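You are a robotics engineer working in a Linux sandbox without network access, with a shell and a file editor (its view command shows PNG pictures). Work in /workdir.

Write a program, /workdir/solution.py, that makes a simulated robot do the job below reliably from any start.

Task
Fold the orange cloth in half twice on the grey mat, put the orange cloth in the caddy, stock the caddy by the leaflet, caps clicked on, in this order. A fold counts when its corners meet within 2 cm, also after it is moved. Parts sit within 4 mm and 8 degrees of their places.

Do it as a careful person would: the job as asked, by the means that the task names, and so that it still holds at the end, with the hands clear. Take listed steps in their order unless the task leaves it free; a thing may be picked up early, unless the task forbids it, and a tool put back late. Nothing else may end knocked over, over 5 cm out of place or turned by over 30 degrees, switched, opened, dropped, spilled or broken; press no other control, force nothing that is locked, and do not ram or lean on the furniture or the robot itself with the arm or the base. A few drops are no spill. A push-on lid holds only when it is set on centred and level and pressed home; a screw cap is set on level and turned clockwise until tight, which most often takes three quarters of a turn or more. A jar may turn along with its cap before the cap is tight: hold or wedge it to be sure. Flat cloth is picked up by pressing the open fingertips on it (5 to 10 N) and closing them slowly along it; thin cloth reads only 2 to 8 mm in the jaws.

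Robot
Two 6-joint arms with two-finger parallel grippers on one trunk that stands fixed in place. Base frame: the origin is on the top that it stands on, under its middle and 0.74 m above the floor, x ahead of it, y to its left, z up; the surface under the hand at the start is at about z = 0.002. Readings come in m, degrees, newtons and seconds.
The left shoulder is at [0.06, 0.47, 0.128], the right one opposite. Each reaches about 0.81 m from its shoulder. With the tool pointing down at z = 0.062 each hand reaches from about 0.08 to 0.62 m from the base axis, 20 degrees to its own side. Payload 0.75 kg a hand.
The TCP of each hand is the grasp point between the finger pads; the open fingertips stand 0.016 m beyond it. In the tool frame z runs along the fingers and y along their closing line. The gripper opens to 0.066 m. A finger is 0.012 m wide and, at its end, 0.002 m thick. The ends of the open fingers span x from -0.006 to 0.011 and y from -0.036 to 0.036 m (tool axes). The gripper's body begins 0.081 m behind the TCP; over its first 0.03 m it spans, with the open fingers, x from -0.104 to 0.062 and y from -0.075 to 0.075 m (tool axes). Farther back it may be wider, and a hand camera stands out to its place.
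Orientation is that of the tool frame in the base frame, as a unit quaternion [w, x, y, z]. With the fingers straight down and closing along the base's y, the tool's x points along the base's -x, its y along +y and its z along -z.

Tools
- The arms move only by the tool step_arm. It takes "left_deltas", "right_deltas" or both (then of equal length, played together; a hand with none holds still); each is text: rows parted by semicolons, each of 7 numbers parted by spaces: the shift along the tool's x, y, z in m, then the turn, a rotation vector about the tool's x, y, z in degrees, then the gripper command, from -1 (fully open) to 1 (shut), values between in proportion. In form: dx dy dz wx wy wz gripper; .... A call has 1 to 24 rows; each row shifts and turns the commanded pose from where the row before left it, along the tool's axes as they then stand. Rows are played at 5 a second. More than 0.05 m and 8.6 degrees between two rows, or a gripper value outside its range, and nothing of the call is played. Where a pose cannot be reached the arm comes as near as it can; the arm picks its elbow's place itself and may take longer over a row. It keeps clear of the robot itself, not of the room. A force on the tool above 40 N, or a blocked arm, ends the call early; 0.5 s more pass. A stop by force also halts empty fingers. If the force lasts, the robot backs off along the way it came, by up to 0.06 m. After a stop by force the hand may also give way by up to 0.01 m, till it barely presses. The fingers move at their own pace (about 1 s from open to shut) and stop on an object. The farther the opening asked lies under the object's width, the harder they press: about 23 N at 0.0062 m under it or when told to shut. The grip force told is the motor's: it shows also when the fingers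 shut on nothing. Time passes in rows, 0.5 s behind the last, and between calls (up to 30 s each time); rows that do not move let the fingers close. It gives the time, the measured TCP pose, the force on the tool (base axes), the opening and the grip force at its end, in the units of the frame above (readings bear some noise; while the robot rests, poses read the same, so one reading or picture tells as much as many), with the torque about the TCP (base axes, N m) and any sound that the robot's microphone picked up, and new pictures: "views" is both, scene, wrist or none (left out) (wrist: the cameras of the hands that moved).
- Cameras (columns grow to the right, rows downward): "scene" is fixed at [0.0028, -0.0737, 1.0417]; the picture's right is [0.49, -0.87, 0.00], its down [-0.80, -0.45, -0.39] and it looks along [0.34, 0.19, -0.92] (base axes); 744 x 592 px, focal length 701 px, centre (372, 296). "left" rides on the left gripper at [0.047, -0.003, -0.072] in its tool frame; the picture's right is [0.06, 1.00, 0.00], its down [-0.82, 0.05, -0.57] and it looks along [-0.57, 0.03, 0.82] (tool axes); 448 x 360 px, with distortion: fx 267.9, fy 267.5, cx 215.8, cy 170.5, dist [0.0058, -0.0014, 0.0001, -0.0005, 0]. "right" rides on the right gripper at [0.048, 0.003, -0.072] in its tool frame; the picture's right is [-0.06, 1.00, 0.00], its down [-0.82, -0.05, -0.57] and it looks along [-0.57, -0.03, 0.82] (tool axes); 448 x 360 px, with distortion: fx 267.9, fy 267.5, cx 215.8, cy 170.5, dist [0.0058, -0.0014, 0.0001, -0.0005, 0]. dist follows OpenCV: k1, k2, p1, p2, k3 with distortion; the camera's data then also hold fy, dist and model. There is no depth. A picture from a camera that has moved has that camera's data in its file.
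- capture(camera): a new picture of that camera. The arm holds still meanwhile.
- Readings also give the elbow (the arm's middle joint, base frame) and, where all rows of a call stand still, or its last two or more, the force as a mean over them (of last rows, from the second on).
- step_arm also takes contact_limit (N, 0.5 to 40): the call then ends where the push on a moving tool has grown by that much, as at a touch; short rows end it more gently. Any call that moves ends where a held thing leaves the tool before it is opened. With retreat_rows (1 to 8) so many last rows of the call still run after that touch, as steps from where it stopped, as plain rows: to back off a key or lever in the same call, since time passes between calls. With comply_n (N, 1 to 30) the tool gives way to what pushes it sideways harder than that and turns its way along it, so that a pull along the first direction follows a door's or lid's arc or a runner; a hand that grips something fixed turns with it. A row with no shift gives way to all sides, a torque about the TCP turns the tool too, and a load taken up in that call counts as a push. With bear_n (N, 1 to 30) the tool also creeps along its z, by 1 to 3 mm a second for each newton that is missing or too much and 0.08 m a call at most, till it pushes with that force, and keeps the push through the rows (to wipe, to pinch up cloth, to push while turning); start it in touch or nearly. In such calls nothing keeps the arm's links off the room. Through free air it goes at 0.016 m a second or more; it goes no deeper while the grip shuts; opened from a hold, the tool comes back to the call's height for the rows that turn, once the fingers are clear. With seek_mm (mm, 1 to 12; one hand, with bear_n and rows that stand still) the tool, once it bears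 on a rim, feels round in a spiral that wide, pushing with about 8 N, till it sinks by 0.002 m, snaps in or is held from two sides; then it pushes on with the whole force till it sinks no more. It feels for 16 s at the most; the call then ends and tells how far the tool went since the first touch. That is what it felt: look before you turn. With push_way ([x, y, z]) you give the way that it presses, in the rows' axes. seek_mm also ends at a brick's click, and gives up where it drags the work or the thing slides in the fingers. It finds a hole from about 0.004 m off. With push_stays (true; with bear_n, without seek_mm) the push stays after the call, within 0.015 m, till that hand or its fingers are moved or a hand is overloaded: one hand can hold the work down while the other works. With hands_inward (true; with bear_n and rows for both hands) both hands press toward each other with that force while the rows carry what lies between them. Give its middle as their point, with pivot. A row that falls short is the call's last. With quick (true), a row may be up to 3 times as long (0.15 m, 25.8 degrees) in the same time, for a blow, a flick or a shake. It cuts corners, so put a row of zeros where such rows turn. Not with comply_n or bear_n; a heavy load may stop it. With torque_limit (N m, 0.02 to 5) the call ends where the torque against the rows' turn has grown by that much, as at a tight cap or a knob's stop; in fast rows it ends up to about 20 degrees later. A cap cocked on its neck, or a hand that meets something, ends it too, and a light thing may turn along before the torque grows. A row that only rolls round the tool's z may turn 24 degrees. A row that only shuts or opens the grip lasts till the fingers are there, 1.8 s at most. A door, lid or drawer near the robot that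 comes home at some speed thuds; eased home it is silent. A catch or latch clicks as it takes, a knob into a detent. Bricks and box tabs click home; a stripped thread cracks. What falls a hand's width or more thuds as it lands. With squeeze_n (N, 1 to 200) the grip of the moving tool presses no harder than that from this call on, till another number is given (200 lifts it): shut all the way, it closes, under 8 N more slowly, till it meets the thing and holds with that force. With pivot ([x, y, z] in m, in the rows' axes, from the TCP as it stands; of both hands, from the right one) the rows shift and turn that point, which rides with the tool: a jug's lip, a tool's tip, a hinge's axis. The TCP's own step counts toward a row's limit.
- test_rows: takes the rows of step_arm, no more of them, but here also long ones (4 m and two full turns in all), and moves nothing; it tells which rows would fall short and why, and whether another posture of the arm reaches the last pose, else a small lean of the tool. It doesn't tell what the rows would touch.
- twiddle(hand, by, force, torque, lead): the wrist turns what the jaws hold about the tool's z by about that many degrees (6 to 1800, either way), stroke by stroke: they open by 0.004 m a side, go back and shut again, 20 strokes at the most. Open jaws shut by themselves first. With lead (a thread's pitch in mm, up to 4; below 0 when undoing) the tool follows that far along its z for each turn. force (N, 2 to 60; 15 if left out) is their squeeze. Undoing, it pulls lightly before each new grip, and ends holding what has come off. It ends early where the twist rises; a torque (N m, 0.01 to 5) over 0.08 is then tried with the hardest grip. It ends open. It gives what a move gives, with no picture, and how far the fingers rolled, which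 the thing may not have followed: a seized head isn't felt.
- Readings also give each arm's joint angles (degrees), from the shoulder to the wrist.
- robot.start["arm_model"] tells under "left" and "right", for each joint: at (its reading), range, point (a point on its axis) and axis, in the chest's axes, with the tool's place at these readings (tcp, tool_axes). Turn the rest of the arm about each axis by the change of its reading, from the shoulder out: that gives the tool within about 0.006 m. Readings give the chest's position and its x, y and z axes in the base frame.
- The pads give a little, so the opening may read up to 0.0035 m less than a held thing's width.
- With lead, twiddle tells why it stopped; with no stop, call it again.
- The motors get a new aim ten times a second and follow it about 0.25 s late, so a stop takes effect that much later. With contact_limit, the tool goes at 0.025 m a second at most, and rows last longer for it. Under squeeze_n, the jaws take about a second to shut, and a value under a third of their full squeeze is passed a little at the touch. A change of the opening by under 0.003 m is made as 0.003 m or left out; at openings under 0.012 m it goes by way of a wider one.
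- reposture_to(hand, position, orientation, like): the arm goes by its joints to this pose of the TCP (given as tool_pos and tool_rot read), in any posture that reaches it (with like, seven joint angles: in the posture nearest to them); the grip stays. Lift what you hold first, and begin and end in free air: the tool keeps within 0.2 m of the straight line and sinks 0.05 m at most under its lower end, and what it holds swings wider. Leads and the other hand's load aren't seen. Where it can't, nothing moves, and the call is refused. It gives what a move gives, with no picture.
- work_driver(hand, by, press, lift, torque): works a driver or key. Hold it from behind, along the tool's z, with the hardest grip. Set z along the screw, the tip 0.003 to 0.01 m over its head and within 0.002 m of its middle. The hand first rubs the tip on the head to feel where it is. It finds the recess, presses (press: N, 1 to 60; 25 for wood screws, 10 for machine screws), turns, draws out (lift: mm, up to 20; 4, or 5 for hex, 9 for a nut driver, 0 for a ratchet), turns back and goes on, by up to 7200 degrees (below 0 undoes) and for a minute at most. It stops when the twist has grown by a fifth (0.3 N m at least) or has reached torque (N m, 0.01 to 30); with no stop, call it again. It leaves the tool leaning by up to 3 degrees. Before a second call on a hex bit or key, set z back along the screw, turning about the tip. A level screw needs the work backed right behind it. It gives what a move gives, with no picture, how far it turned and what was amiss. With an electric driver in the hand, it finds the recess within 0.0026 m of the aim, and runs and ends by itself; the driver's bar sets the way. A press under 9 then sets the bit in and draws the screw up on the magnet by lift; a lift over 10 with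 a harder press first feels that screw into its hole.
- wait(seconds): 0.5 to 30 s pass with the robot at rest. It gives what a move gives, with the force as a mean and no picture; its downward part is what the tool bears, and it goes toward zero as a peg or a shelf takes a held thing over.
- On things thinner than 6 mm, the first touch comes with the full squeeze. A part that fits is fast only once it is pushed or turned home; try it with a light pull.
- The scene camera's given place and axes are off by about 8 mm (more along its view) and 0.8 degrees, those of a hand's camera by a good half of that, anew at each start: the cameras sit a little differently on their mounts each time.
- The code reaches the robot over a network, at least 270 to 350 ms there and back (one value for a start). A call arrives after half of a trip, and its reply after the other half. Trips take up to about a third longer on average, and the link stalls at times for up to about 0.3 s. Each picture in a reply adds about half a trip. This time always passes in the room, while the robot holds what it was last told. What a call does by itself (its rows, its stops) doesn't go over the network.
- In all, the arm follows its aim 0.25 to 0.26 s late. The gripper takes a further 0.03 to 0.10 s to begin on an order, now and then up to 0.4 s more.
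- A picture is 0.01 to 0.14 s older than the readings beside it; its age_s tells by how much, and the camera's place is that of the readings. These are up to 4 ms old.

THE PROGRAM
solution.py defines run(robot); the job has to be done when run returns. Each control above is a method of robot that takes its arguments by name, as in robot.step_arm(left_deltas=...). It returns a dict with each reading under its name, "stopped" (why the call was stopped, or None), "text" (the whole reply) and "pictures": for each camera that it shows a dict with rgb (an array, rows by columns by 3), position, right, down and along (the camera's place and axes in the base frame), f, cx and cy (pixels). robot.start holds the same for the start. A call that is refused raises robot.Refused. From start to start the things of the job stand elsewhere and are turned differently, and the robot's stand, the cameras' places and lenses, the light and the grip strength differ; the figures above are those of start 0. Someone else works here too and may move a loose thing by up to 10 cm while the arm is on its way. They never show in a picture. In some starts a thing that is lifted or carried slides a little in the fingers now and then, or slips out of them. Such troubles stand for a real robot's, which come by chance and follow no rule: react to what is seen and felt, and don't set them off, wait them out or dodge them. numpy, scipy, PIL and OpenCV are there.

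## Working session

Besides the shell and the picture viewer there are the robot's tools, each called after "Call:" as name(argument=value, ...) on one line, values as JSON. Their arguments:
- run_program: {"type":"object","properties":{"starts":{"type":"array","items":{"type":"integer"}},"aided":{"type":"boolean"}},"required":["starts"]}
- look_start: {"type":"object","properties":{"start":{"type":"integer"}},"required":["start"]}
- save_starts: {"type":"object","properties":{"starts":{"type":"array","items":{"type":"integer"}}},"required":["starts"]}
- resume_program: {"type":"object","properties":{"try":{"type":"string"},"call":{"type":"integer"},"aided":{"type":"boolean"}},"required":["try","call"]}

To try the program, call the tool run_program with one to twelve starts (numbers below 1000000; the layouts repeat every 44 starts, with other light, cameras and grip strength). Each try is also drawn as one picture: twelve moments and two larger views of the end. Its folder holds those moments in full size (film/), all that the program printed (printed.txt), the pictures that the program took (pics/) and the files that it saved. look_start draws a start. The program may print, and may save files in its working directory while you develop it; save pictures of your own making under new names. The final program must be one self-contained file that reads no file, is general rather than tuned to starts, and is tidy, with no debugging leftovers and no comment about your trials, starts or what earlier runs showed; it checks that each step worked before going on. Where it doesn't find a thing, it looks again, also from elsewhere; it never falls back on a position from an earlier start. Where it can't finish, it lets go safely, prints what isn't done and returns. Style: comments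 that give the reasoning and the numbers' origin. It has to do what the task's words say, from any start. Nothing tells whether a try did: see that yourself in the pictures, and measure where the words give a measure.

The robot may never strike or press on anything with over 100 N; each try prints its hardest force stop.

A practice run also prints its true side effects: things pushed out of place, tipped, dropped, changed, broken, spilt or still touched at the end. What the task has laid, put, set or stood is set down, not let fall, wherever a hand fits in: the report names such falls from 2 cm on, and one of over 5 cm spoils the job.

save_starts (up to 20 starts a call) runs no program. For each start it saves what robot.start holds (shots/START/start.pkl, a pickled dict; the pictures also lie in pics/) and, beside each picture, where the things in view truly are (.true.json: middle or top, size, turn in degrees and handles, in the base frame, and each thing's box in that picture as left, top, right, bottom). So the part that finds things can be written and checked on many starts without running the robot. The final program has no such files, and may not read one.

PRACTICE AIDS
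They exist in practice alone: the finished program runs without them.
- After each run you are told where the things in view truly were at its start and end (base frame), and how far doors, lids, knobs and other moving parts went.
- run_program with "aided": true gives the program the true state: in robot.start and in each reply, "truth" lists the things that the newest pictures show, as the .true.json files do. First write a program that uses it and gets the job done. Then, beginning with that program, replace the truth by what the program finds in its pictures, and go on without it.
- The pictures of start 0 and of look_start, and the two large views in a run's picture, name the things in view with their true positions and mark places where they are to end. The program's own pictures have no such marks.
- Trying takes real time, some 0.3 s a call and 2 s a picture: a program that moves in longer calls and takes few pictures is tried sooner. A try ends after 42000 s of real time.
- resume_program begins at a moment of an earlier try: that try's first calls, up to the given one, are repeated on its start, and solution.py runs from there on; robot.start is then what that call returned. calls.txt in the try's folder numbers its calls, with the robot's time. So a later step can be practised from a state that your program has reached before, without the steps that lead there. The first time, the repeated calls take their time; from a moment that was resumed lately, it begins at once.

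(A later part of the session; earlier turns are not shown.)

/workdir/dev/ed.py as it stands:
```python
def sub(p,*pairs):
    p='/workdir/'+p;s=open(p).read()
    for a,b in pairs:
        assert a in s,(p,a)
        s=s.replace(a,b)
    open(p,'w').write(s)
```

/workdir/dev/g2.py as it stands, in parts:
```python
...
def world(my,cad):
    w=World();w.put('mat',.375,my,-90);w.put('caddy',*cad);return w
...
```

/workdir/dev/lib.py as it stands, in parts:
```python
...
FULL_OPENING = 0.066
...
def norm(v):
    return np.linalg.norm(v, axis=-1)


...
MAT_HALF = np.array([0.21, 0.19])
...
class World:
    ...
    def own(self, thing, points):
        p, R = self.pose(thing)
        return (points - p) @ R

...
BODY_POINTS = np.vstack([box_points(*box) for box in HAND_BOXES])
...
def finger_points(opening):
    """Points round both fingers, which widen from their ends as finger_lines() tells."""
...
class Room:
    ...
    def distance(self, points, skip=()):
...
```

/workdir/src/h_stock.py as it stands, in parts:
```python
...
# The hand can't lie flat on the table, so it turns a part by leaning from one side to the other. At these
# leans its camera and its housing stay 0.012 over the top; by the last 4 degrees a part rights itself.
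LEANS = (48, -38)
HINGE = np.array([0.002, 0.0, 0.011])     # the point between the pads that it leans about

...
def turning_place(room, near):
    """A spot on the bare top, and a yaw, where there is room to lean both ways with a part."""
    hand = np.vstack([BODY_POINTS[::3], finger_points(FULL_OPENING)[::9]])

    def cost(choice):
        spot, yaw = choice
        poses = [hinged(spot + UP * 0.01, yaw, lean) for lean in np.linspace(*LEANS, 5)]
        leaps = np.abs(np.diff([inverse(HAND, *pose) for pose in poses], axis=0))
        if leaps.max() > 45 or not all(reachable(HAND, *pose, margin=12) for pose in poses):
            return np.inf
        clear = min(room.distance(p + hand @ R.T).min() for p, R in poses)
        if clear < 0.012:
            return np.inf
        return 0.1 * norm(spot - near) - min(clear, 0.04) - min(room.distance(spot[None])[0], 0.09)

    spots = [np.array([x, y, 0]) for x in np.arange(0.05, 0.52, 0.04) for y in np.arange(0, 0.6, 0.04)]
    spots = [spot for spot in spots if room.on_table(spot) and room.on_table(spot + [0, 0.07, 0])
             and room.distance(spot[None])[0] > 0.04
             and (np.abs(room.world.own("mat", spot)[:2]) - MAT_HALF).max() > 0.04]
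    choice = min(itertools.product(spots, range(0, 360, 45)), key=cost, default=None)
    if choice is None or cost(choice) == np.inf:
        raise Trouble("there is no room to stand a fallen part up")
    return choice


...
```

```bash
cd /workdir; for s in 93 104; do echo == $s; grep -E "^(stand|fallen|## (RESULT|TROUBLE))|stopped in" runs/144_start$s/dbg.txt | sed -E "s/array\(//g; s/\{'name.*'centre': (\[[^]]*\]).*'tilt': ([0-9]+).*/T \1 \2/; s/ +/ /g" | cut -c1-150 | head -50; done
```

```text
== 93
fallen bottle [0.2472 0.2217 0. ] 0.36 [-0. 0. 1.] T [0.243, 0.223, 0.048] 0
## RESULT bottle [ 1.3 -1. 0. ] 0 caddy [0.415, 0.15] -90.0
fallen blue cap [0.4239 0.2834 0. ] 0.73 [-0.8488 0.5285 0.0155] T [0.417, 0.287, 0.012] 90
stand blue cap 2 -31 20 48 [0.17 0.12 0. ] 180
 91 272 l n13 [0.17 0.1183 0.0385] e [ 1.2 -1.7 1.4 0. -0.8 0.1] F [1.1, -0.7, 1.7] op 0.0 25.9 ['stopped in row 13 (left hand): the held thing left t
fallen blue cap [0.2592 0.1159 0. ] 0.67 [-0. 0. -1.] T [0.255, 0.119, 0.015] 180
stand blue cap 3 0 0 48 [0.17 0.12 0. ] 180
fallen blue cap [0.17 0.12 0. ] 0.61 [ 0. -0. 1.] T [0.167, 0.122, 0.015] 0
## RESULT blue cap [2.3 0. 0. ] 0 caddy [0.415, 0.15] -90.0
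fallen blower [0.1905 0.2643 0. ] 0.77 [0.9074 0.4158 0.0609] T [0.203, 0.273, 0.024] 90
stand blower 2 -155 0 48 [0.09 0.28 0. ] 180
fallen blower [0.09 0.28 0. ] 0.71 [-0. 0. 1.] T [0.087, 0.282, 0.059] 0
## RESULT blower [-0.8 0. 0. ] 0 caddy [0.415, 0.15] -90.0
fallen tube [0.3131 0.3681 0. ] 0.46 [-0.9807 -0.1949 0.0142] T [0.305, 0.369, 0.013] 90
stand tube 2 11 0 48 [0.09 0.28 0. ] 180
fallen tube [0.09 0.28 0. ] 0.54 [-0. 0. 1.] T [0.087, 0.281, 0.039] 0
## RESULT tube [1.2 0. 0. ] 0 caddy [0.415, 0.15] -90.0
fallen black cap [0.1598 0.4349 0. ] 0.12 [ 0.9766 -0.2133 0.0257] T [0.058, 0.349, 0.013] 90
fallen black cap [0.0646 0.351 0. ] 0.28 [-0.9854 -0.1702 -0.0096] T [0.058, 0.349, 0.013] 90
stand black cap 2 -170 -30 -38 [0.05 0.28 0. ] 0
fallen black cap [0.0624 0.3515 0. ] 0.3 [-0.9509 -0.3096 0.0031] T [0.058, 0.349, 0.013] 90
stand black cap 2 -161 -30 -38 [0.05 0.28 0. ] 0
fallen black cap [0.0638 0.3515 0. ] 0.22 [ 0.9774 0.211 -0.0128] T [0.058, 0.349, 0.013] 90
stand black cap 2 -167 -30 48 [0.05 0.28 0. ] 0
fallen black cap [0.0631 0.352 0. ] 0.29 [0.9853 0.1704 0.0142] T [0.058, 0.349, 0.013] 90
stand black cap 2 -170 -30 48 [0.05 0.28 0. ] 0
## TROUBLE the black cap is not in its place
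fallen pot [ 0.0889 -0.0778 0. ] 0.54 [ 0.6468 0.7626 -0.0088] T [0.088, -0.078, 0.017] 90
stand pot 2 -130 10 48 [0.05 0.16 0. ] 0
432 1399 l n18 [0.0467 0.1614 0.0354] e [ -2.9 1.4 1.7 0.1 -13.6 -0.1] F [-0.4, 0.6, -0.7] op 0.0 24.1 ['stopped in row 16 (left hand): the held thing
fallen pot [0.0211 0.1584 0. ] 0.58 [ 0.999 -0.0368 0.0254] T [0.019, 0.16, 0.017] 90
stand pot 2 177 0 48 [0.05 0.16 0. ] 0
fallen pot [0.05 0.16 0. ] 0.63 [-0. -0. 1.] T [0.045, 0.16, 0.022] 0
## RESULT pot [-0.8 -1. 0. ] 0 caddy [0.415, 0.15] -90.0
fallen lid [0.3002 0.4109 0. ] 0.68 [ 0. 0. -1.] T [0.292, 0.412, 0.008] 180
stand lid 3 0 0 48 [0.25 0.36 0. ] 45
fallen lid [0.25 0.36 0. ] 0.63 [-0. -0. 1.] T [0.241, 0.358, 0.008] 0
## RESULT lid [ 0.3 -1. 0. ] 0 caddy [0.415, 0.15] -90.0
== 104
fallen bottle [0.1761 0.1343 0. ] 0.42 [-0. 0. 1.] T [0.181, 0.135, 0.048] 0
## RESULT bottle [ 0.3 -1. 0. ] 0 caddy [0.415, 0.15] -90.0
fallen blue cap [0.4672 0.2677 0. ] 0.63 [-0.035 -0.9993 -0.0118] T [0.469, 0.268, 0.012] 90
## TROUBLE there is no room to stand a fallen part up
fallen blower [0.0355 0.1876 0. ] 0.77 [-0.9031 0.4278 0.0387] T [0.025, 0.194, 0.024] 90
stand blower 2 -25 0 48 [0.05 0.2 0. ] 0
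fallen blower [0.05 0.2 0. ] 0.68 [-0. 0. 1.] T [0.055, 0.198, 0.059] 0
## RESULT blower [-0.8 -1. 0. ] 0 caddy [0.415, 0.15] -90.0
fallen tube [0.4265 0.3375 0. ] 0.64 [ 0.9941 -0.1088 -0.0035] T [0.427, 0.337, 0.013] 90
stand tube 2 173 0 48 [0.41 0.4 0. ] 45
fallen tube [0.41 0.4 0. ] 0.59 [0. 0. 1.] T [0.413, 0.398, 0.039] 0
## RESULT tube [-0.8 -1. 0. ] 0 caddy [0.415, 0.15] -90.0
fallen black cap [0.2945 0.5255 0. ] 0.04 [-0.0143 0.9975 -0.0693] T [0.146, 0.395, 0.013] 90
fallen black cap [0.5406 0.0061 0. ] 0 None T [0.146, 0.395, 0.013] 90
fallen black cap [0.5408 0.007 0. ] 0 None T [0.146, 0.395, 0.013] 90
fallen black cap [0.5406 0.0064 0. ] 0 None T [0.146, 0.395, 0.013] 90
fallen black cap [0.5407 0.0061 0. ] 0 None T [0.146, 0.395, 0.013] 90
## TROUBLE the black cap is not in its place
fallen pot [ 0.1496 -0.0334 0. ] 0.56 [-0. 0. 1.] T [0.157, -0.028, 0.022] 0
## RESULT pot [-1.8 0. 0. ] 0 caddy [0.415, 0.15] -90.0
fallen lid [0.1872 0.2816 0. ] 0.58 [-0. -0. 1.] T [0.187, 0.277, 0.008] 0
## RESULT lid [-0.8 1. 0. ] 0 caddy [0.415, 0.15] -90.0
```

```bash
cd /workdir && python - <<'E'
import sys;sys.path.insert(0,'dev')
from ed import sub
sub('src/h_stock.py',
("HINGE = np.array([0.002, 0.0, 0.011])","HINGE = np.array([0.002, 0.0, 0.009])"),
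("stay 0.012 over the top","stay 0.01 over the top"),
('''    """A spot on the bare top, and a yaw, where there is room to lean both ways with a part."""
    hand = np.vstack([BODY_POINTS[::3], finger_points(FULL_OPENING)[::9]])
''','''    """A spot and a yaw where there is room to lean both ways with a part. It shows best on the wood."""
    hand = np.vstack([BODY_POINTS[::3], finger_points(FULL_OPENING)[::9]])

    def off_mat(spot):
        return (np.abs(room.world.own("mat", spot)[:2]) - MAT_HALF).max()
'''),
('''        if clear < 0.012:
            return np.inf
        return 0.1 * norm(spot - near) - min(clear, 0.04) - min(room.distance(spot[None])[0], 0.09)
''','''        roomy = min(clear, 0.04) + min(room.distance(spot[None])[0], 0.09)
        return 0.1 * norm(spot - near) + 0.2 * (off_mat(spot) < 0) - roomy if clear > 0.008 else np.inf
'''),
('''np.arange(0.05, 0.52, 0.04) for y in np.arange(0, 0.6, 0.04)]''','''np.arange(0.02, 0.5, 0.04) for y in np.arange(-0.08, 0.6, 0.04)]'''),
('''             and room.distance(spot[None])[0] > 0.04
             and (np.abs(room.world.own("mat", spot)[:2]) - MAT_HALF).max() > 0.04]
    choice = min(itertools.product(spots, range(0, 360, 45)),''','''             and min(room.distance(spot[None])[0], abs(off_mat(spot))) > 0.035]
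    choice = min(itertools.product(spots, range(0, 360, 30)),'''))
E
cat src/g_fold.py
```

```text
# ---------------------------------------------------------------------------------------------
# Spreading and folding
# ---------------------------------------------------------------------------------------------

def spread(arms, room, sheet, handled):
    """Hang the cloth by two neighbouring corners and lay it out, so that it trails as it lay.

    Gives the way that it was laid, 1 for ahead and -1 for back, or 0 if no such corners are in reach.
    handled: where the last tries pinched it or left its held corners; others are tried first.
    """
    options = []
    for doubt, ends in sheet.hems():
        for (left, right), way in zip(itertools.permutations(ends), (-1, 1)):
            turn = abs(wrap(heading(left[0] - right[0]) - 90))
            again = [sum(norm(corner - p) < 0.03 for p in handled) for corner, _, _ in ends]
            if turn < 100:
                options.append((doubt + turn / 10 + 30 * sum(again) + 150 * min(again), way, {"left": left, "right": right}))
    for doubt, way, corners in sorted((option for option in options if option[0] < 330), key=lambda option: option[0])[:6]:
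        # The hem is held a little taut, and laid 0.02 beyond its place, which the tug takes back.
        ends = {side: work_place(room.world) + [way * (SIDE / 2 + 0.02), sign * (SIDE / 2 - 0.007), 0]
                for side, sign in zip(SHOULDER, (1, -1))}
        choices = {side: corner_choices(at_height(p, CLOTH_Z), along, across) for side, (p, along, across) in corners.items()}
        turns = {side: wrap(along - corners[side][1]) for side, along in zip(SHOULDER, (-90, 90))}
        plan = plan_laying(room, choices, PINCH, ends, turns, 90 - 90 * way, glide(SIDE - 0.03, 0.04))
        if plan:
            dbg_pair(doubt, corners, way)  #DBG
            if take(arms, sheet, plan[0], PINCH):
                lay(arms, plan, 0.034)
                handled[:] = ends.values()
            else:
                handled += [corner for corner, _, _ in corners.values()]
            return way
    return 0


def toss(arms, room, sheet, count):
    """Hang the cloth by one point and draw it out over the mat, which turns other corners up."""
    place = work_place(room.world)
    points = [sheet.rim[k] + toward(inward) * 0.03 for _, k, inward in sheet.peaks()[:4]] + [sheet.middle]
    for way, p, side in itertools.product(np.roll([-60, 70, -90, 40], -count), points, ("right", "left")):
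        choices = [(0, at_height(p, CLOTH_Z), (yaw, lean, 0)) for yaw in range(-180, 180, 20) for lean in LEANS]
        plan = plan_laying(room, {side: choices}, PINCH, {side: place + toward(way) * 0.13}, {side: 0}, way, glide(0.28, 0))
        if plan:
            dbg("## toss", side)  #DBG
            if take(arms, sheet, plan[0], PINCH):
                lay(arms, plan, 0.034)
            return
    raise Trouble("the cloth lies out of reach")


def tug(arms, room, sheet, way):
    """Draw the cloth by two corners ahead (way 1) or back (-1); that unrolls the hem which trails.

    Shut fingertips do it by friction, as a pinch would roll another hem. They also go apart till
    the hem between them is taut. Says whether the corners are in reach.
    """
    frame = sheet.taut().frame(0)
    outward = {"left": 90 - 45 * way, "right": 45 * way - 90}
    corners = {side: sheet.nearest(frame[k] + toward(outward[side]) * 0.02)
               for side, k in zip(SHOULDER, (0, 3) if way > 0 else (1, 2))}
    across = corners["left"] - corners["right"]
    # Friction bends the soft arms toward each other, by 0.016 on the way out and 0.002 on the way back.
    apart = unit(across) * (np.clip(SIDE + 0.005 - norm(across), 0, 0.03) + (0.016 if way > 0 else 0.002)) / 2
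    stance = best_stance(room, {side: [(0, at_height(p - toward(outward[side]) * 0.016, CLOTH_Z), (yaw, lean, 0))
                                       for yaw in range(0, 360, 20) for lean in LEANS]
                                for side, p in corners.items()}, 0, (0, 0.05))
    dbg_plan([stance])  #DBG
    if stance and come_down(arms, sheet, stance, 0):
        # The stroke takes them 0.02 past the work place, which keeps them short of the parts.
        ahead = work_place(room.world)[0] - np.mean([p[0] for p in corners.values()])
        stroke = np.clip(SIDE / 2 + 0.02 + way * ahead, 0.025, 0.065)
        tracks = arms.track({side: [shifted(arms, side, toward(0) * way * stroke + apart * sign)]
                             for side, sign in zip(SHOULDER, (1, -1))}, 0.008)
        arms.play({side: [(arms.joints(side), 0)] * 4 + track + track[-1:] for side, track in tracks.items()}, bear_n=4)
        rise(arms, stance)
    return bool(stance)


def untuck(arms, room, sheet):
    """Roll out a small corner that stays tucked under: it sticks to the mat when the cloth on it is rubbed inward.

    Gives the way that it was rubbed, as spread() does, so that the next tug takes the wave out.
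    """
    frame, gaps = sheet.taut().frame(0), sheet.taut().shape(0)[1]
    corner = frame[gaps.argmax()]
    inward = unit(frame.mean(0) - corner)
    tip = at_height(corner + inward * (gaps.max() + 0.007), CLOTH_Z)
    stance = best_stance(room, {"right": [(0, tip, (yaw, lean, 0)) for yaw in range(0, 360, 20) for lean in LEANS]}, 0, (0, 0.05))
    dbg("## untuck", round(gaps.max() * 1e3), bool(stance))  #DBG
    if stance and come_down(arms, sheet, stance, 0):
        for force in (5, 8):
            rub(arms, "right", stance["right"], 0, force, inward * 0.025)
    return np.sign(inward[0])


def strip_places(world):
    """Frames where the strip may be laid, the best first.

    Both hands have to reach its far end, so it lies as far left as it may: on the mat, and with
    room for a finger between the far end of its crease and the caddy.
    """
    mat = world.pose("mat")[0]
    edge = mat[1] + MAT_HALF[0] - 0.006
    for way, less in sorted(itertools.product((84, 78, 90, 72, 96), np.arange(0, 0.06, 0.008)),
                            key=lambda option: abs(option[0] - 83) + 400 * option[1]):
        length, width = toward(way - 90) * SIDE, toward(way) * (SIDE / 2 + 0.005)
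        frame = np.array([width, 0 * width, length, length + width])
        ahead = mat[0] - MAT_HALF[1] + 0.016 - frame[:, 0].min()
        left = min(edge - frame[:, 1].max(), min(0.015, caddy_side(world) - 0.056) - frame[3, 1])
        yield frame + [ahead, left - less, MAT_TOP]


def fold_first(arms, room, sheet):
    """Both ends of the crease to be are pinched, so that the cloth hangs doubled, and it is laid down so."""
    frame = sheet.taut().frame(0)
    # The near half comes to lie on top, and would come out 0.006 too long if pinched at the middle.
    points = {side: (frame[near] + frame[far]) / 2 + unit(frame[near] - frame[far]) * less
              for side, near, far, less in (("left", 1, 0, 0.0035), ("right", 2, 3, 0.002))}
    choices = {}
    for side, other in itertools.permutations(points):
        inward = heading(points[other] - points[side])
        edge = sheet.edge(points[side] + toward(inward) * 0.05, inward + 180)
        choices[side] = edge_choices(at_height(edge, CLOTH_Z), inward)
    line = choices["left"][0][1] - choices["right"][0][1]
    for strip in strip_places(room.world):
        along, across = strip_axes(strip)
        if not all(plan_second(room, strip + [0.004, off, 0]) for off in (0.006, -0.006)):
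            continue
        turn = wrap(heading(along) - heading(line))
        middle = (strip[0] + strip[3]) / 2 - across * 0.015     # the crease falls beyond the fingers
        ends = {side: middle + sign * along * norm(line) / 2 for side, sign in zip(SHOULDER, (1, -1))}
        plan = plan_laying(room, choices, PINCH, ends, dict.fromkeys(SHOULDER, turn), heading(across), glide(SIDE / 2, 0.05))
        if plan:
            dbg("## way", round(heading(across)), (strip[[0, 3], :2] * 1e3).round().astype(int).tolist())  #DBG
            if take(arms, sheet, plan[0], PINCH, at_hems=True):
                lay(arms, plan)
            return
    raise Trouble("there is no room to fold the cloth")


GU=.013;GV=.034;LV=.048;PAT=.018;CZ=.016;CI=.03;CO=0;RZ=.016;WS=.009;CS=.007;CJ=.06;WA=89;LR=((0,0,.02),(0,0,.05),(0,0,.12))


def strip_axes(frame):
    """Along the strip toward the robot, and across it from the hems to the crease."""
    near_crease, near_hems, far_hems, far_crease = frame
    return unit(near_hems - far_hems + near_crease - far_crease), unit(near_crease - near_hems + far_crease - far_hems)


def inner_finger(place):
    """Where the left hand's nip holds the upper layer."""
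    tip, (yaw, _, _) = place
    return tip + toward(yaw - 90) * NIP / 2


def plan_page(room, frame, nipped):
    """Routes on which the hands turn the strip's far half over like a page, or None.

    The right one banks, so that what it holds is nearly turned over, and the left one tilts away
    from it as the parts leave room. They stop short by as much cloth as lies in and round their fingers.
    """
    def usable(side, pose):
        return reachable(side, *pose) and room.clearance(pose, 0.04) > 0.012

    def beside(other, back, z, ahead):
        tip = at_height(frame[0] - across * 0.012 - along * (back + (inner_finger(nipped) - frame[3]) @ along - 0.01), z)
        ahead += max(0, nipped[1][1] - 30)    # righted by more, the hand would curl the flap's end back
        tilts = sorted(itertools.product(range(0, 41, 8), range(2, 45, 8)), key=lambda t: t[0] + abs(t[1] - 35))
        poses = (tip_pose(tip, (heading(-along), ahead - less, -tilt)) for less, tilt in tilts)
        return next((pose for pose in poses if usable("left", pose) and hands_gap({"left": pose, "right": other}) > 0.012), None)

    along, across = strip_axes(frame)
    for bank, lean in ((40, 0), (36, 5), (30, 10)):
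        right = [tip_pose(at_height(frame[1] + across * GU - along * back, z), (heading(across), lean + more, -bank * share))
                 for back, z, more, share in ((0.21, 0.06, 28, -0.25), (0.16, 0.088, 24, 0), (0.115, 0.085, 18, 0.35),
                                              (0.07, 0.055, 6, 0.85), (GV + 0.005, 0.03, 0, 1), (GV, RZ, 0, 1))]
        if all(usable("right", pose) for pose in right):
            left = [beside(other, *stop) for other, stop in zip(right, (
                (0.185, 0.074, 15), (0.15, 0.083, 8), (0.11, 0.08, 0), (0.07, 0.054, -4), (LV + 0.005, 0.031, -5), (LV, 0.02, -5)))]
            if all(left):
                return {"left": left, "right": right}
    return None


def plan_second(room, frame):
    """The left hand's stance at the far end of the crease, and the routes of plan_page(); or None."""
    along, across = strip_axes(frame)
    # The crease is a loop about 0.01 high, which the views from the hems' side show 0.004 too far out.
    choices = [(2 * off + 1000 * inset + 2 * abs(bank - 15), frame[3] + along * inset - across * 0.004, (heading(-along) - off, lean, -bank))
               for inset in (0.014, 0.022) for off in (0, 10, 20, 30) for lean in range(0, 46, 5) for bank in (0, 5, 10, 15)]
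    stance = best_stance(room, {"left": choices}, NIP, (0, 0.05))
    page = stance and plan_page(room, frame, stance["left"])
    dbg_second(stance, page)  #DBG
    return page and (stance, page)


def wall_route(frame, stance, turned):
    """The left hand's arc about the diagonal from the far hems' corner, to 5 degrees past upright."""
    along, across = strip_axes(frame)
    diagonal, outward = unit(along + across), unit(across - along)
    tip = inner_finger(stance) + along * 0.005
    foot = frame[2] + diagonal * ((tip - frame[2]) @ diagonal) - outward * WS
    radius = (tip - foot) @ outward - 0.008     # the cloth bends round rather than sharply
    route = [tip_pose(at_height(tip, 0.018), stance[1])]
    for angle, (_, R) in zip(np.radians(np.linspace(25, WA, 5)), between("left", route[0], turned, np.linspace(0.2, 1, 5))):
        route.append((foot + radius * (outward * np.cos(angle) + UP * np.sin(angle)) - R @ TIP, R))
    return route


def clamp_wall(arms, frame):
    """Lower the right hand's jaws round the wall near its foot, and shut them. Says whether they hold two layers.

    They bank, so that the outer finger gets under a lower layer that has hardly risen, and the
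    inner one stays off what lies on the mat, which it would drag along.
    """
    along, across = strip_axes(frame)
    diagonal, foot = unit(along + across), frame[2] + unit(along - across) * (CO + WS)
    for inset in (CI, CI + 0.008):
        outside, stance = ({"right": (foot + diagonal * way, (heading(diagonal), 35, 10))} for way in (0.006, inset))
        arms.jaws["right"] = CJ
        arms.move("right", raised(outside, 0.07)["right"], rest=1)
        arms.move("right", raised(stance, CZ + 0.014)["right"], step=0.01, rest=1)
        arms.settle(raised(stance, CZ + 0.008), 0.002, 2)
        arms.move("right", raised(stance, CZ)["right"], rest=1)
        dbg_snap(arms, "down"); dbg_rel(arms, "down")  #DBG
        shut_shifting(arms, "right", unit(along - across) * CS)
        dbg("pinch", arms.opening("left"), arms.opening("right")); dbg_rel(arms, "shut")  #DBG
        if arms.opening("right") > 0.0018:
            return True
        arms.set_jaws({"right": CJ}, rows=2)
    rise(arms, ["right"], 0.15)
    return False


def fold_second(arms, room, sheet):
    """A pinch takes only the layer on top. So the left hand lifts the far end by the crease, till it
    stands like a wall along a diagonal; there the right hand can take both layers by their faces."""
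    frame = sheet.frame(FOLD_WAY) + UP * MAT_TOP
    along, across = strip_axes(frame)
    dbg_rel(arms, "start", heading(across))  #DBG
    plan = plan_second(room, frame)
    if not plan:
        raise Trouble("the strip lies out of reach")
    stance, page = plan
    dbg_plan([stance])  #DBG
    arms.jaws["right"] = CJ
    travel(arms, {"right": tip_pose(at_height(frame[2], SAFE_Z), (heading(along + across), 35, 0))})
    if not come_down(arms, sheet, stance, NIP, 0.007):
        return
    dbg_more(arms, "astride", "left")  #DBG
    if not nip(arms, "left", toward(stance["left"][1][0] - 90)):
        return let_go(arms, stance)
    dbg_more(arms, "nipped", "left")  #DBG
    wall = wall_route(frame, stance["left"], page["left"][0])
    arms.move("left", wall[0], rest=1)
    arms.move("left", *wall[1:], step=0.01, rest=1)
    dbg_more(arms, "wall", "left")  #DBG
    if not (holds_cloth(arms, "left") and clamp_wall(arms, frame)):
        arms.move("left", *wall[-2::-1], step=0.01)
        return let_go(arms, stance)
    arms.move_all({side: route[:-1] for side, route in page.items()}, step=0.012, rest=1)
    arms.move_all({side: route[-1:] for side, route in page.items()}, step=0.006, rest=1)
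    dbg_rel(arms, "low"); dbg_snap(arms, "low"); dbg("pinch", [arms.opening(s) for s in SHOULDER], arms.tip("right")[2].round(4))  #DBG

    dbg_more(arms, "low", "left")  #DBG
    # Half-open jaws would drag the flap along. They open wide, with the lower finger staying where it is.
    arms.set_jaws({"left": NIP, "right": 0.012})
    track = arms.track({"right": [shifted(arms, "right", unit(UP - along) * 0.013)]}, 0.0045)["right"]
    arms.play({"right": [(joints, opening) for (joints, _), opening in zip(track + track[-1:], np.linspace(0.012, 0.04, len(track) + 1))]})
    dbg_more(arms, "o40", "left")  #DBG
    routes = {"left": [shifted(arms, "left", along * way + across * out + UP * z) for way, out, z in LR],
              "right": [shifted(arms, "right", along * way + UP * z) for way, z in ((0.03, 0), (0.035, 0.03), (0.02, 0.06))]}
    if MORE[0]:  #DBG
        for k in range(2): arms.move_all({s: r[k:k + 1] for s, r in routes.items()}, step=0.01); dbg_more(arms, "up", "left")  #DBG
        routes = {s: r[2:] for s, r in routes.items()}  #DBG
    arms.move_all(routes, step=0.01)
    dbg_rel(arms, "laid")  #DBG
    square_up(arms, room, sheet.edge(frame[1] + across * 0.02 - along * 0.03, heading(along)) - across * 0.02, along, across)


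def end_edges(view, corner, along, across):
    """How far the outline and the top layer lie back from the strip's near corner, beside the hems.

    Seen aslant from that end, a layer's edge is a step from the shade under it to its lit top. The
    top layer's is the farthest, and lies about 0.012 high; the outline lies 0.005 high.
    """
    inward, back = np.arange(-0.02, 0.04, 0.001), np.arange(-0.022, 0.045, 0.0005)
    pixels = view.pixels(at_height(corner, 0.012) + inward[:, None, None] * across - back[:, None] * along)
    cloth = ndimage.binary_fill_holes(sample(view.orange(), pixels, 0, False) > 0)
    rows = np.argmax(cloth[:, back > 0.02].mean(1) > 0.9) + np.arange(5, 20)
    if rows[-1] >= len(inward):
        raise Trouble("the second fold has no corner")
    light, cloth, pixels = ndimage.gaussian_filter(sample(view.light, pixels), (1, 0.5))[rows], cloth[rows], pixels[rows]
    steps = (light[:, 3:] - light[:, :-3] > 0.18) & cloth[:, 3:]
    outline = np.median((corner - view.on_plane(pixels[np.arange(len(rows)), cloth.argmax(1)], 0.005)) @ along)
    return outline, max(outline, np.median(np.where(steps, back[:-3], -np.inf).max(1)))


def square_up(arms, room, corner, along, across):
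    """Pat the flap's corner down, and draw the flap on till its two layers lie evenly about those under it.

    Letting go scatters it by 0.006, and cloth can only be pulled; that is why it was laid short.
    """
    travel(arms, {"left": PARKED["left"]})
    rub(arms, "right", (corner + unit(across - along) * PAT, (heading(across - along), 0, 0)), 0.016, 5)
    dbg_rel(arms, "patted")  #DBG
    poses = (looking_at(corner + (across - along) * 0.009, heading(-along) + turn, 10, 0.045) for turn in (0, 15, 30, 45))
    pose = next((pose for pose in poses if reachable("right", *pose) and room.clearance(pose, FULL_OPENING) > 0.012), None)
    if not pose:
        raise Trouble("the second fold cannot be seen")
    for strokes_left in range(4, -1, -1):
        arms.jaws["right"] = FULL_OPENING
        outline, top = end_edges(*arms.look({"right": pose}), corner, along, across)
        lack = (outline + top) / 2 - 0.003
        dbg("pinch edges %.1f %.1f" % (outline * 1e3, top * 1e3)); dbg_snap(arms, "edges")  #DBG
        if lack < 0.001 or not strokes_left:
            break
        # The soft arm's first 0.003 go into taking up the friction.
        place = corner + across * 0.026 - along * (top + 0.022), (heading(across) - 45, 0, 0)
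        rub(arms, "right", place, 0, 2, along * (1.3 * lack + 0.003))
        dbg_rel(arms, "stroked")  #DBG
    if top - outline > 0.019:
        raise Trouble("the corners of the second fold do not meet")


def flaws(sheet, way, length, width):
    """How far the sides are off a rectangle's, and how far its corners lie off the outline."""
    sides, gaps = sheet.shape(way)
    return sides - [length, width, length, width], gaps


def is_flat(sheet, slack=0.005, nick=0.0):
    # The bridged outline reads 0.005 large, and its corners lie up to 0.006 beyond the cloth's.
    sides, gaps = flaws(sheet.taut(), 0, SIDE + 0.005, SIDE + 0.005)
    return sheet.area > 0.99 - 2 * slack and max(*np.abs(sides), *gaps - nick) < 0.009 + slack


def is_strip(sheet):
    sides, gaps = flaws(sheet, FOLD_WAY, SIDE / 2 + 0.003, SIDE)
    return 0.48 < sheet.area < 0.57 and np.abs(sides - [0, 0.004, 0, 0.004]).max() < 0.018 and gaps.max() < 0.017


def is_packet(sheet):
    sides, gaps = flaws(sheet, FOLD_WAY, SIDE / 2, SIDE / 2)
    # A tangled flap draws the second crease in, and layers that lie askew leave a notch at the free corner.
    return 0.252 < sheet.area < 0.3 and np.abs(sides).max() < 0.022 and gaps.max() < 0.014 and gaps[1] < 0.011


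def flatten(arms, room, count):
    """Spread and tug the cloth till it lies flat and square. Gives it as it then lies."""
    way, areas, handled, nicked = 0, [], [], itertools.cycle((False, True))
    for rounds in range(30):
        sheet = look_at_cloth(arms)
        dbg_look(arms, sheet, 0)  #DBG
        # Each spreading adds creases, so the demands ease as the rounds go by.
        if is_flat(sheet, min(0.0004 * rounds, 0.005)):
            return sheet
        # Tugs go to and fro, the first against the way it was laid, as long as two of them gain anything.
        areas.append(sheet.area)
        if way and sheet.area > 0.86 and (len(areas) < 4 or len(areas) < 6 and areas[-1] > areas[-3] + 0.015):
            way = -way
            if tug(arms, room, sheet, way):
                continue
        # A cut corner mostly comes out with one more spreading.
        stubborn = is_flat(sheet, nick=0.008) and next(nicked)
        way, areas = untuck(arms, room, sheet) if stubborn else spread(arms, room, sheet, handled), []
        if not way:
            toss(arms, room, sheet, next(count))
    raise Trouble("the cloth could not be spread")


def is_stowed(sheet, world):
    """Whether it lies within the tray's walls, still about a quarter of the cloth in size."""
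    beyond = np.abs(world.own("caddy", sheet.rim) - TRAY_MIDDLE)[:, :2] - TRAY_HALF
    dbg("beyond", beyond.max(0))  #DBG
    return beyond.max() < 0.02 and 0.19 < sheet.area < 0.31


SH_=.06;SA=8;SI=.018;SE=.08


def stow(arms, room, sheet):
    """Draw the packet over the tray's wall by the corner where both creases meet.

    Hung up it would curl into a cone, in which the layers part; trailing low they keep together.
    It meets the wall corner first, so that its sides ride up, and swings in line inside the tray.
    """
    _, free, _, closed = sheet.frame(FOLD_WAY)
    trail, tray = heading(closed - free), room.world.point("caddy", TRAY_MIDDLE)
    inward = 90 + wrap(heading(room.world.pose("caddy")[1][:, 0]), 90)
    # The inner finger stands on four layers. Banked, the outer one still reaches the mat and takes them all.
    choices = [(0, at_height(closed - toward(trail) * SI, MAT_TOP), (trail + 90 * flip, lean, 9 * flip))
               for flip in (1, -1) for lean in LEANS]
    stops = [at_height(closed - toward(trail) * 0.03, SH_)]
    stops += [at_height(tray + rot_z(inward - 45 + SA) @ [ahead, left, 0], z) for ahead, left, z in (
        (-0.13, 0, SH_), (-0.06, 0.003, SH_), (0, 0.006, SH_ - 0.005), (0.045, 0.009, 0.04), (SE, 0.011, 0.016))]
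    for stance in good_stances(room, {"left": choices}, WIDE_NIP, (0, 0.05)):
        plan, lag = [stance], trail
        for before, tip in zip([stops[0], *stops], stops):
            # The wrist follows the packet, which swings in like a trailer on a bar of 0.12.
            step = at_height(tip - before, 0)
            lag += wrap(heading(step) - lag) * (1 - np.exp(-norm(step) / 0.12))
            plan.append(plan[-1] and carried(room, plan[-1], {"left": tip}, {"left": stance["left"][1][0] + lag - trail}))
        dbg_plan(plan)  #DBG
        if plan[-1]:
            break
    else:
        raise Trouble("there is no way to draw the cloth into the caddy")
    travel(arms, {"right": PARKED["right"]})
    if come_down(arms, sheet, stance, WIDE_NIP, 0.009):
        if nip(arms, "left", -toward(trail), 5):
            dbg("pinch", arms.opening("left"))  #DBG
            for place in plan[1:]:
                arms.move("left", tip_pose(*place["left"]), step=0.01)
                dbg_trail(arms)  #DBG
        let_go(arms, stance)


def carry_out(arms, room, sheet, step, ready, done):
    """Take a step, again if it left the cloth as it was. Gives the cloth as it then lies."""
    for _ in range(3):
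        step(arms, room, sheet)
        sheet = look_at_cloth(arms, step is stow)
        dbg_look(arms, sheet, [fold_first, fold_second, stow].index(step) + 1)  #DBG
        if done(sheet):
            return sheet
        if not ready(sheet):
            break
    raise Trouble("the cloth does not lie as it should")


def fold_and_stow(arms, room):
    """Each step starts from what a look finds; after a poor one the cloth is spread out again."""
    count = itertools.count()
    for tries_left in range(4, -1, -1):
        sheet = flatten(arms, room, count)
        try:
            sheet = carry_out(arms, room, sheet, fold_first, is_flat, is_strip)
            sheet = carry_out(arms, room, sheet, fold_second, is_strip, is_packet)
            return carry_out(arms, room, sheet, stow, is_packet, lambda stowed: is_stowed(stowed, room.world))
        except Trouble as reason:
            dbg("## STOP", reason)  #DBG
            if not tries_left:
                raise
            toss(arms, room, look_at_cloth(arms), next(count))
```

```bash
cd /workdir && cat src/g_cloth.py src/f_sheet.py
```

```text
# ---------------------------------------------------------------------------------------------
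# Handling the cloth
# ---------------------------------------------------------------------------------------------

PINCH = 0.032       # a narrower pinch raises too low a pleat to hold
NIP = 0.026         # wide enough to straddle a crease
WIDE_NIP = 0.05     # and the corner of a packet
FOLD_WAY = 84       # about the heading that the first crease faces; both hands then reach both of its ends
LEANS = range(-30, 46, 5)
BANKS = (0, -15, 15, -30, 30, -45, 45)


def raised(stance, z):
    """Poses with the lowest corner of the fingertips, which are 0.01 wide, at this height."""
    return {side: tip_pose(at_height(tip, z + 0.005 * abs(np.sin(np.radians(angles[1])))), angles)
            for side, (tip, angles) in stance.items()}


def one_step(poses):
    return {side: [pose] for side, pose in poses.items()}


def shifted(arms, side, shift):
    p, R = arms.pose(side)
    return p + shift, R


def rise(arms, sides, height=0.05):
    return arms.move_all({side: [shifted(arms, side, UP * 0.02), shifted(arms, side, UP * height)]
                          for side in sides}, step=0.012)


def downward(arms, side, force=5):
    """The options with which a call presses straight down; 5 N take hold of cloth."""
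    return {"bear_n": force, "push_way": (-arms.pose(side)[1][2]).round(4).tolist()}


def lower(arms, stance, top):
    """Bring the fingertips to just over the cloth; the arms are too stiff to go further unfelt."""
    arms.move_all(one_step(raised(stance, top + 0.012)), step=0.01, rest=1)
    arms.settle(raised(stance, top + 0.008), 0.0015)
    arms.move_all(one_step(raised(stance, top + 0.004)), rest=1)


def come_down(arms, sheet, stance, opening, top=CLOTH_Z, at_hems=False):
    """Lower the hands after a close look. Gives the stance as that mends it, or None if the cloth is gone.

    Only hands at a flat hem are mended: the camera looks aslant, and so misplaces what is raised.
    """
    arms.jaws.update(dict.fromkeys(stance, opening))
    travel(arms, raised(stance, top + 0.05), look=True)
    mended = {}
    for side, (tip, angles) in stance.items():
        view = arms.view(side)
        shift = sheet.shift_in(view, tip) if at_hems else 0
        if shift is None or not sheet.still_in(view, tip):
            dbg("## GONE")  #DBG
            return None
        mended[side] = tip + shift, angles
    lower(arms, mended, top)
    return mended


def rub(arms, side, place, opening, force, shift=None):
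    """Press the fingertips on the cloth, draw them along if there is a shift, and lift them off."""
    arms.jaws[side] = opening
    arms.move(side, raised({side: place}, 0.045)[side])
    lower(arms, {side: place}, 0.008)
    arms.play({side: [(arms.joints(side), opening)] * 7}, **downward(arms, side, force))
    if shift is not None:
        track = arms.track({side: [shifted(arms, side, shift)]}, 0.003)[side]
        arms.play({side: track + track[-1:] * 2}, **downward(arms, side, force))
    rise(arms, [side])


def holds_cloth(arms, side):
    """One layer reads 0.0012, a pleat 0.002 and more, and empty fingers less than 0.0005."""
    return arms.opening(side) > 0.001


def pinch(arms, side, place, inward, top, attempts=3):
    """Press and shut the lowered fingers. Where the edge slides out of them, they try further in."""
    (tip, angles), opening = place, arms.jaws[side]
    for attempt in range(attempts):
        if attempt:
            arms.jaws[side] = opening
            rise(arms, [side], 0.025)
            lower(arms, {side: (tip + toward(inward) * 0.003 * attempt, angles)}, top)
        arms.play({side: [(arms.joints(side), opening)] * 5}, squeeze_n=200, **downward(arms, side))
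        # Under a limit to their squeeze the jaws shut within the one row.
        arms.play({side: [(arms.joints(side), 0)]}, squeeze_n=20, **downward(arms, side))
        dbg("pinch", side, arms.opening(side))  #DBG
        if holds_cloth(arms, side):
            return True
    return False


def shut_shifting(arms, side, shift, **options):
    """Shut the jaws while the hand shifts. It starts a row ahead, as the arm follows later than the jaws."""
    rows = int((arms.jaws[side] + 0.002) / 0.0072) + 1
    track = arms.track({side: [shifted(arms, side, shift)]}, norm(shift) / rows)[side]
    openings = np.linspace(arms.jaws[side], 0.013, len(track))
    arms.play({side: [(joints, opening) for (joints, _), opening in zip(track, openings)]}, squeeze_n=200, **options)
    arms.play({side: [(arms.joints(side), 0)]}, squeeze_n=20, **options)


def nip(arms, side, inward, force=3):
    """Take a crease that the lowered fingers straddle. Says whether they hold it.

    The hand goes inward as the jaws close, so the finger on the cloth stays put and drags no layer
    over another.
    """
    arms.play({side: [(arms.joints(side), arms.jaws[side])] * 5}, squeeze_n=200, **downward(arms, side, force))
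    shut_shifting(arms, side, inward * (arms.jaws[side] / 2 + 0.001), **downward(arms, side, force))
    return holds_cloth(arms, side)


def lift(arms, stance):
    """Lift the pinched cloth a little. Says whether all hands hold it; if not, all let go."""
    if all(holds_cloth(arms, side) for side in stance):
        arms.move_all(one_step(raised(stance, 0.04)), step=0.008, tied=True)
        if all(holds_cloth(arms, side) for side in stance):
            return True
    dbg("## MISS", [arms.opening(side) for side in stance])  #DBG
    arms.move_all(one_step(raised(stance, 0.014)), step=0.008, tied=True)
    let_go(arms, stance)
    return False


def take(arms, sheet, stance, opening, top=CLOTH_Z, at_hems=False):
    """Come down, pinch and lift. Says whether all hands hold the cloth."""
    stance = come_down(arms, sheet, stance, opening, top, at_hems)
    if not stance:
        return False
    for side, place in stance.items():
        pinch(arms, side, place, heading(sheet.middle - place[0]), top)
    return lift(arms, stance)


def let_go(arms, sides, opening=0.026):
    arms.set_jaws(dict.fromkeys(sides, opening), rows=2)
    rise(arms, sides)


def swung(before, after):
    """Routes from stance to stance. Two hands go round their middle, which keeps the cloth taut."""
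    steps = np.linspace(0, 1, 7)
    routes = {side: between(side, tip_pose(*before[side]), tip_pose(*after[side]), steps) for side in after}
    if len(routes) == 2:
        tips = [np.array([p + R @ TIP for p, R in routes[side]]) for side in SHOULDER]
        lines = tips[0] - tips[1]
        slack = (np.linspace(norm(lines[0]), norm(lines[-1]), len(steps)) - norm(lines))[:, None] * unit(lines)
        for side, sign in zip(SHOULDER, (1, -1)):
            routes[side] = [(p + sign * gap / 2, R) for (p, R), gap in zip(routes[side], slack)]
    return {side: route[1:] for side, route in routes.items()}


def lay(arms, plan, opening=0.026):
    """Follow a plan of plan_laying() and let go. If one hand loses the cloth, the other lays it down."""
    paces = [(0.015, 2), (0.015, 4)] + [(0.012, 0)] * (len(plan) - 4) + [(0.006, 1)]   # the rests calm its swing
    for k, (step, rest) in enumerate(paces, 1):
        routes = swung(plan[1], plan[2]) if k == 2 else {side: [tip_pose(*place)] for side, place in plan[k].items()}
        if not (arms.move_all(routes, step=step, rest=rest, tied=True)
                or arms.move_all({side: route[-1:] for side, route in routes.items()}, step=step, rest=rest, tied=True)):
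            dbg("## STOP", arms.reply["stopped"])  #DBG
            break
        dbg_leg(arms, k)  #DBG
    dbg("laid with", [arms.opening(side) for side in plan[0]], [arms.reply[side + "_contact_force"] for side in plan[0]])  #DBG
    let_go(arms, plan[0], opening)


def corner_choices(corner, along, across):
    """Pinches at a corner with the pleat along one edge, so that it sends no wave into the cloth."""
    tip = corner + toward(along) * 0.009 + toward(across) * (PINCH / 2 + 0.004)
    return [(2 * abs(off), tip, (along + flip + off, lean, 0))
            for flip in (0, 180) for off in range(-48, 49, 8) for lean in LEANS]


def edge_choices(edge, inward):
    """Pinches whose pleat runs inward from an edge."""
    return [(3 * abs(off), edge + toward(inward) * 0.01, (inward + flip + off, lean, 0))
            for flip in (0, 180) for off in (0, -6, 6, -12, 12) for lean in LEANS]


def carried(room, before, tips, yaws):
    """The next stance: at these places, at about these yaws and tilted as need be.

    No wrist may pass the end of its range: it would roll back the long way and wring the cloth.
    """
    choices = {}
    for side, (_, (yaw, *tilt)) in before.items():
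        roll = wrist_roll(side, before[side]) - (yaws[side] - yaw)
        places = [(2 * abs(off) + np.hypot(lean - tilt[0], bank - tilt[1]), tips[side], (yaws[side] + off, lean, bank))
                  for off in (0, -12, 12, -24, 24) for lean in LEANS for bank in {tilt[1], *BANKS}]
        choices[side] = [choice for choice in places if abs(wrist_roll(side, choice[1:]) - roll) < 130]
    return best_stance(room, choices, 0)


def glide(length, drag):
    """Stops (way still to go, height) that brush a hanging cloth's hem on the mat and lay it down.

    The hands go further than they sink, by drag, which sweeps the hem back and pulls it straight.
    """
    return [(length + drag, length + 0.02), (length - 0.025, length - 0.03), (0.012, 0.03), (0, 0.014)]


def plan_laying(room, choices, opening, ends, turns, way, stops):
    """Stances that pinch the cloth, lift it straight up, turn it and go along way to the ends, or None."""
    for stance in good_stances(room, choices, opening, (0, 0.05)):
        yaws = {side: angles[0] for side, (_, angles) in stance.items()}
        legs = [({side: at_height(tip, stops[0][1]) for side, (tip, _) in stance.items()}, yaws)]
        legs += [({side: at_height(end - toward(way) * back, z) for side, end in ends.items()},
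                  {side: yaws[side] + turns[side] for side in stance}) for back, z in stops]
        plan = [stance]
        for tips, turned in legs:
            plan.append(plan[-1] and carried(room, plan[-1], tips, turned))
        dbg_plan(plan)  #DBG
        if plan[-1]:
            return plan
    return None
# ---------------------------------------------------------------------------------------------
# Seeing the cloth
# ---------------------------------------------------------------------------------------------

SIDE = 0.278        # of the cloth, as it measures lying flat
CLOTH_Z = 0.004     # the top of one layer on the mat


class Sheet:
    """The cloth's outline as the views show it at the height of an edge that lies on the mat."""

    @classmethod
    def seen_in(cls, views, middle, z=CLOTH_Z):
        """The largest orange thing round this place, or None."""
        grid = Map(middle - 0.36, middle + 0.36, 0.001)
        masks, seen = zip(*(grid.warp(view, view.orange(), z) for view in views))
        share = (np.array(masks) * seen).sum(0) / np.maximum(np.sum(seen, 0), 1)
        found = blobs(share > 0.5, 5000)
        dbg_views(views)  #DBG
        return cls(grid, ndimage.binary_fill_holes(found[0]), share, np.any(seen, 0)) if found else None

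    def __init__(self, grid, mask, share, seen):
        self.grid, self.mask, self.share, self.seen = grid, mask, share, seen
        self.unseen = np.sum(grow(mask, 3) & ~seen)
        self.area = self.mask.sum() * self.grid.cell ** 2 / SIDE ** 2
        self.middle = self.grid.to_table(np.argwhere(self.mask).mean(0)[::-1], 0)
        rim = max(cv2.findContours(self.mask.astype(np.uint8), cv2.RETR_EXTERNAL, cv2.CHAIN_APPROX_NONE)[0], key=len)
        self.yaw = cv2.minAreaRect(rim)[2]
        # The outline runs anticlockwise, with a point for each mm.
        rim = ndimage.gaussian_filter1d(rim[::-1, 0].astype(float), 1, 0, mode="wrap")
        run = np.r_[0, np.cumsum(norm(np.diff(rim, axis=0)))]
        self.rim = self.grid.to_table(np.stack([np.interp(np.arange(run[-1]), run, c) for c in rim.T], 1), 0)

    def taut(self):
        """The same with its hollows bridged, as where a hem bows up between its corners."""
        hull = cv2.convexHull(cv2.findNonZero(self.mask.astype(np.uint8)))
        return Sheet(self.grid, cv2.fillConvexPoly(np.zeros(self.mask.shape, np.uint8), hull, 1) > 0, self.share, self.seen)

    def border(self, way):
        """The straight line along the side that faces about this way, as (point, outward heading)."""
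        way += wrap(self.yaw - way, 90)
        offsets = self.rim - self.middle
        out, along = offsets @ toward(way), offsets @ toward(way + 90)
        keep = (out > 0) & (np.abs(along) < 0.75 * np.abs(along).max())
        fit = least_squares(lambda line: line[0] + line[1] * along[keep] - out[keep], [np.median(out[keep]), 0],
                            loss="cauchy", f_scale=0.001).x
        return self.middle + toward(way) * fit[0], way - np.degrees(np.arctan(fit[1]))

    def frame(self, way):
        """Where the four borders meet, anticlockwise from the corner ahead and to the left."""
        lines = [self.border(way + 90 * k) for k in range(4)]
        normals = np.array([toward(h)[:2] for _, h in lines])
        reach = np.array([p @ toward(h) for p, h in lines])
        return np.array([at_height(np.linalg.solve(normals[[k, k - 3]], reach[[k, k - 3]]), 0) for k in range(4)])

    def shape(self, way):
        """The frame's sides, and how far each of its corners lies off the outline."""
        frame = self.frame(way)
        return norm(frame - np.roll(frame, -1, 0)), np.array([norm(self.nearest(p) - p) for p in frame])

    def shift_in(self, view, near):
        """How a close view has the straight edge at this place shifted, or None if it is not there."""
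        along = unit(np.roll(self.rim, -3, 0) - np.roll(self.rim, 3, 0))
        points = self.rim + UP * CLOTH_Z
        keep = np.flatnonzero((norm(self.rim - at_height(near, 0)) < 0.05) & view.sees(points))[::2]
        points, outward = points[keep], np.cross(along[keep], UP)
        i, found, _ = view.find_edges(points, along[keep], outward, -view.tealness, 18, 0.15)
        beyond = ((view.on_plane(found, CLOTH_Z) - points[i]) * outward[i]).sum(1)
        if len(i) == 0 or np.sum(np.abs(beyond - np.median(beyond)) < 0.003) < 0.35 * len(keep):
            return None
        dbg("shift %.1f" % (np.median(beyond) * 1e3), np.sum(np.abs(beyond - np.median(beyond)) < 0.003), len(keep))  #DBG
        return unit(outward.sum(0)) * np.median(beyond)

    def still_in(self, view, near):
        """Whether a close view has most of the cloth round this place where it was."""
        points = self.grid.points(CLOTH_Z)[::2, ::2]
        inside = grow(self.mask, -5)[::2, ::2] & (norm(points - near) < 0.035) & view.sees(points)
        orange = sample(view.orange(), view.pixels(points[inside]), 0, False) > 0
        dbg("still", orange.sum(), inside.sum())  #DBG
        return orange.sum() >= 0.6 * inside.sum()

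    def nearest(self, p):
        return self.rim[np.argmin(norm(self.rim - at_height(p, 0)))]

    def edge(self, p, way):
        """Where a line from p leaves the cloth, as a mean over the width of a pinch."""
        offsets = self.rim - at_height(p, 0)
        near = (np.abs(offsets @ toward(way + 90)) < 0.016) & (offsets @ toward(way) > 0)
        return at_height(p, 0) + toward(way) * np.median(offsets[near] @ toward(way))

    def peaks(self):
        """Points of the outline that may be corners: (doubt, index in the outline, inward heading).

        A corner that lies free is sharp, square and at the same place in all views; the end of a
        fold is blunter, and as it stands higher the views disagree about it.
        """
        def chords(mm):
            return [unit(np.roll(self.rim, -sign * mm, 0) - self.rim) for sign in (1, -1)]

        def angles(mm):
            ahead, behind = chords(mm)
            return np.degrees(np.arctan2(np.cross(ahead, behind)[:, 2], (ahead * behind).sum(1))) % 360

        fine, mid, coarse = angles(5), angles(11), angles(22)
        disputed = ndimage.uniform_filter(4 * self.share * (1 - self.share), 21)
        result = []
        for k in np.flatnonzero((mid == ndimage.minimum_filter1d(mid, 31, mode="wrap")) & (mid < 145)):
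            doubt = max(0, fine[k] - 105) + abs(mid[k] - 92) / 2 + abs(coarse[k] - 88) / 2
            doubt += 200 * sample(disputed, self.grid.to_cells(self.rim[k:k + 1]))[0]
            result.append((doubt, k, heading(sum(chords(22))[k])))
        return sorted(result)

    def hems(self):
        """Pairs of peaks that may be the ends of one hem, as (doubt, [(corner, along the hem, across it)] * 2).

        Between neighbouring corners the outline is no longer than the hem and winds little; on
        its way to the opposite corner it has to get round a third one.
        """
        ways = np.roll(self.rim, -8, 0) - np.roll(self.rim, 8, 0)
        ways = np.degrees(np.arctan2(ways[:, 1], ways[:, 0]))
        winding = np.abs(wrap(np.roll(ways, -1) - ways))
        result = []
        for (doubt, i, inward), (other_doubt, j, other_inward) in itertools.permutations(self.peaks()[:8], 2):
            between_them = np.arange(i, i + (j - i) % len(self.rim)) % len(self.rim)
            chord = self.rim[j] - self.rim[i]
            if 0.1 < norm(chord) < SIDE + 0.012 and len(between_them) < 0.55 * len(self.rim):
                ends = (self.rim[i], inward - 45, inward + 45), (self.rim[j], other_inward + 45, other_inward - 45)
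                askew = abs(wrap(ends[0][1] - heading(chord))) + abs(wrap(ends[1][1] - heading(-chord)))
                doubts = (doubt, other_doubt, askew / 6, winding[between_them[18:-18]].sum() / 5,
                          max(0, len(between_them) - 1000 * SIDE) / 2, 300 * max(0, 0.18 - norm(chord)))
                dbg_hem(ends, doubts)  #DBG
                result.append((sum(doubts), ends))
        return sorted(result, key=lambda hem: hem[0])


def caddy_side(world):
    """How far right the caddy reaches."""
    return world.point("caddy", box_points(BLOCK[0], TRAY[1], 1))[:, 1].min()


def work_place(world):
    """Where the cloth is spread: as far left as the mat, the caddy and the right hand's reach allow."""
    x, y, _ = world.pose("mat")[0]
    return np.array([x - 0.035, min(0.03, y + MAT_HALF[0] - 0.004, caddy_side(world) - 0.02) - SIDE / 2 - 0.016, 0])


def look_at_cloth(arms, caddy_first=False):
    """Three views from nearly straight above, turned so that the fingers hide different parts.

    If they miss some of the cloth, more are added from round about.
    """
    arms.jaws.update(dict.fromkeys(SHOULDER, FULL_OPENING))
    place, tray, views = work_place(arms.world), arms.world.point("caddy", TRAY_MIDDLE), []
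    on_mat = [("right", place + [*offset, 0]) for offset in ((0.03, 0), (0.03, 0.1), (0, -0.12), (-0.08, 0.03))]
    at_caddy = [("left", tray + [*offset, 0]) for offset in ((0, 0), (-0.1, -0.08))]
    for side, target in at_caddy + on_mat if caddy_first else on_mat + at_caddy:
        others, fresh = {other: PARKED[other] for other in SHOULDER if other != side}, []
        for turn in (60, 0, -60):
            poses = (looking_at(target, heading(target - SHOULDER[side]) + turn, lean, 0.245) for lean in (-20, -10, 0))
            pose = next((pose for pose in poses if reachable(side, *pose)), None)
            if pose:
                travel(arms, {side: pose, **({} if fresh else others)}, look=True)
                fresh.append(arms.view(side))
        arms.world.adjust(fresh, ("mat", "caddy"), CLOSE)
        views += fresh
        sheet = views and Sheet.seen_in(views, target)
        if sheet and sheet.unseen < 150:
            break
    if not sheet:
        raise Trouble("the cloth was not found")
    return sheet
```

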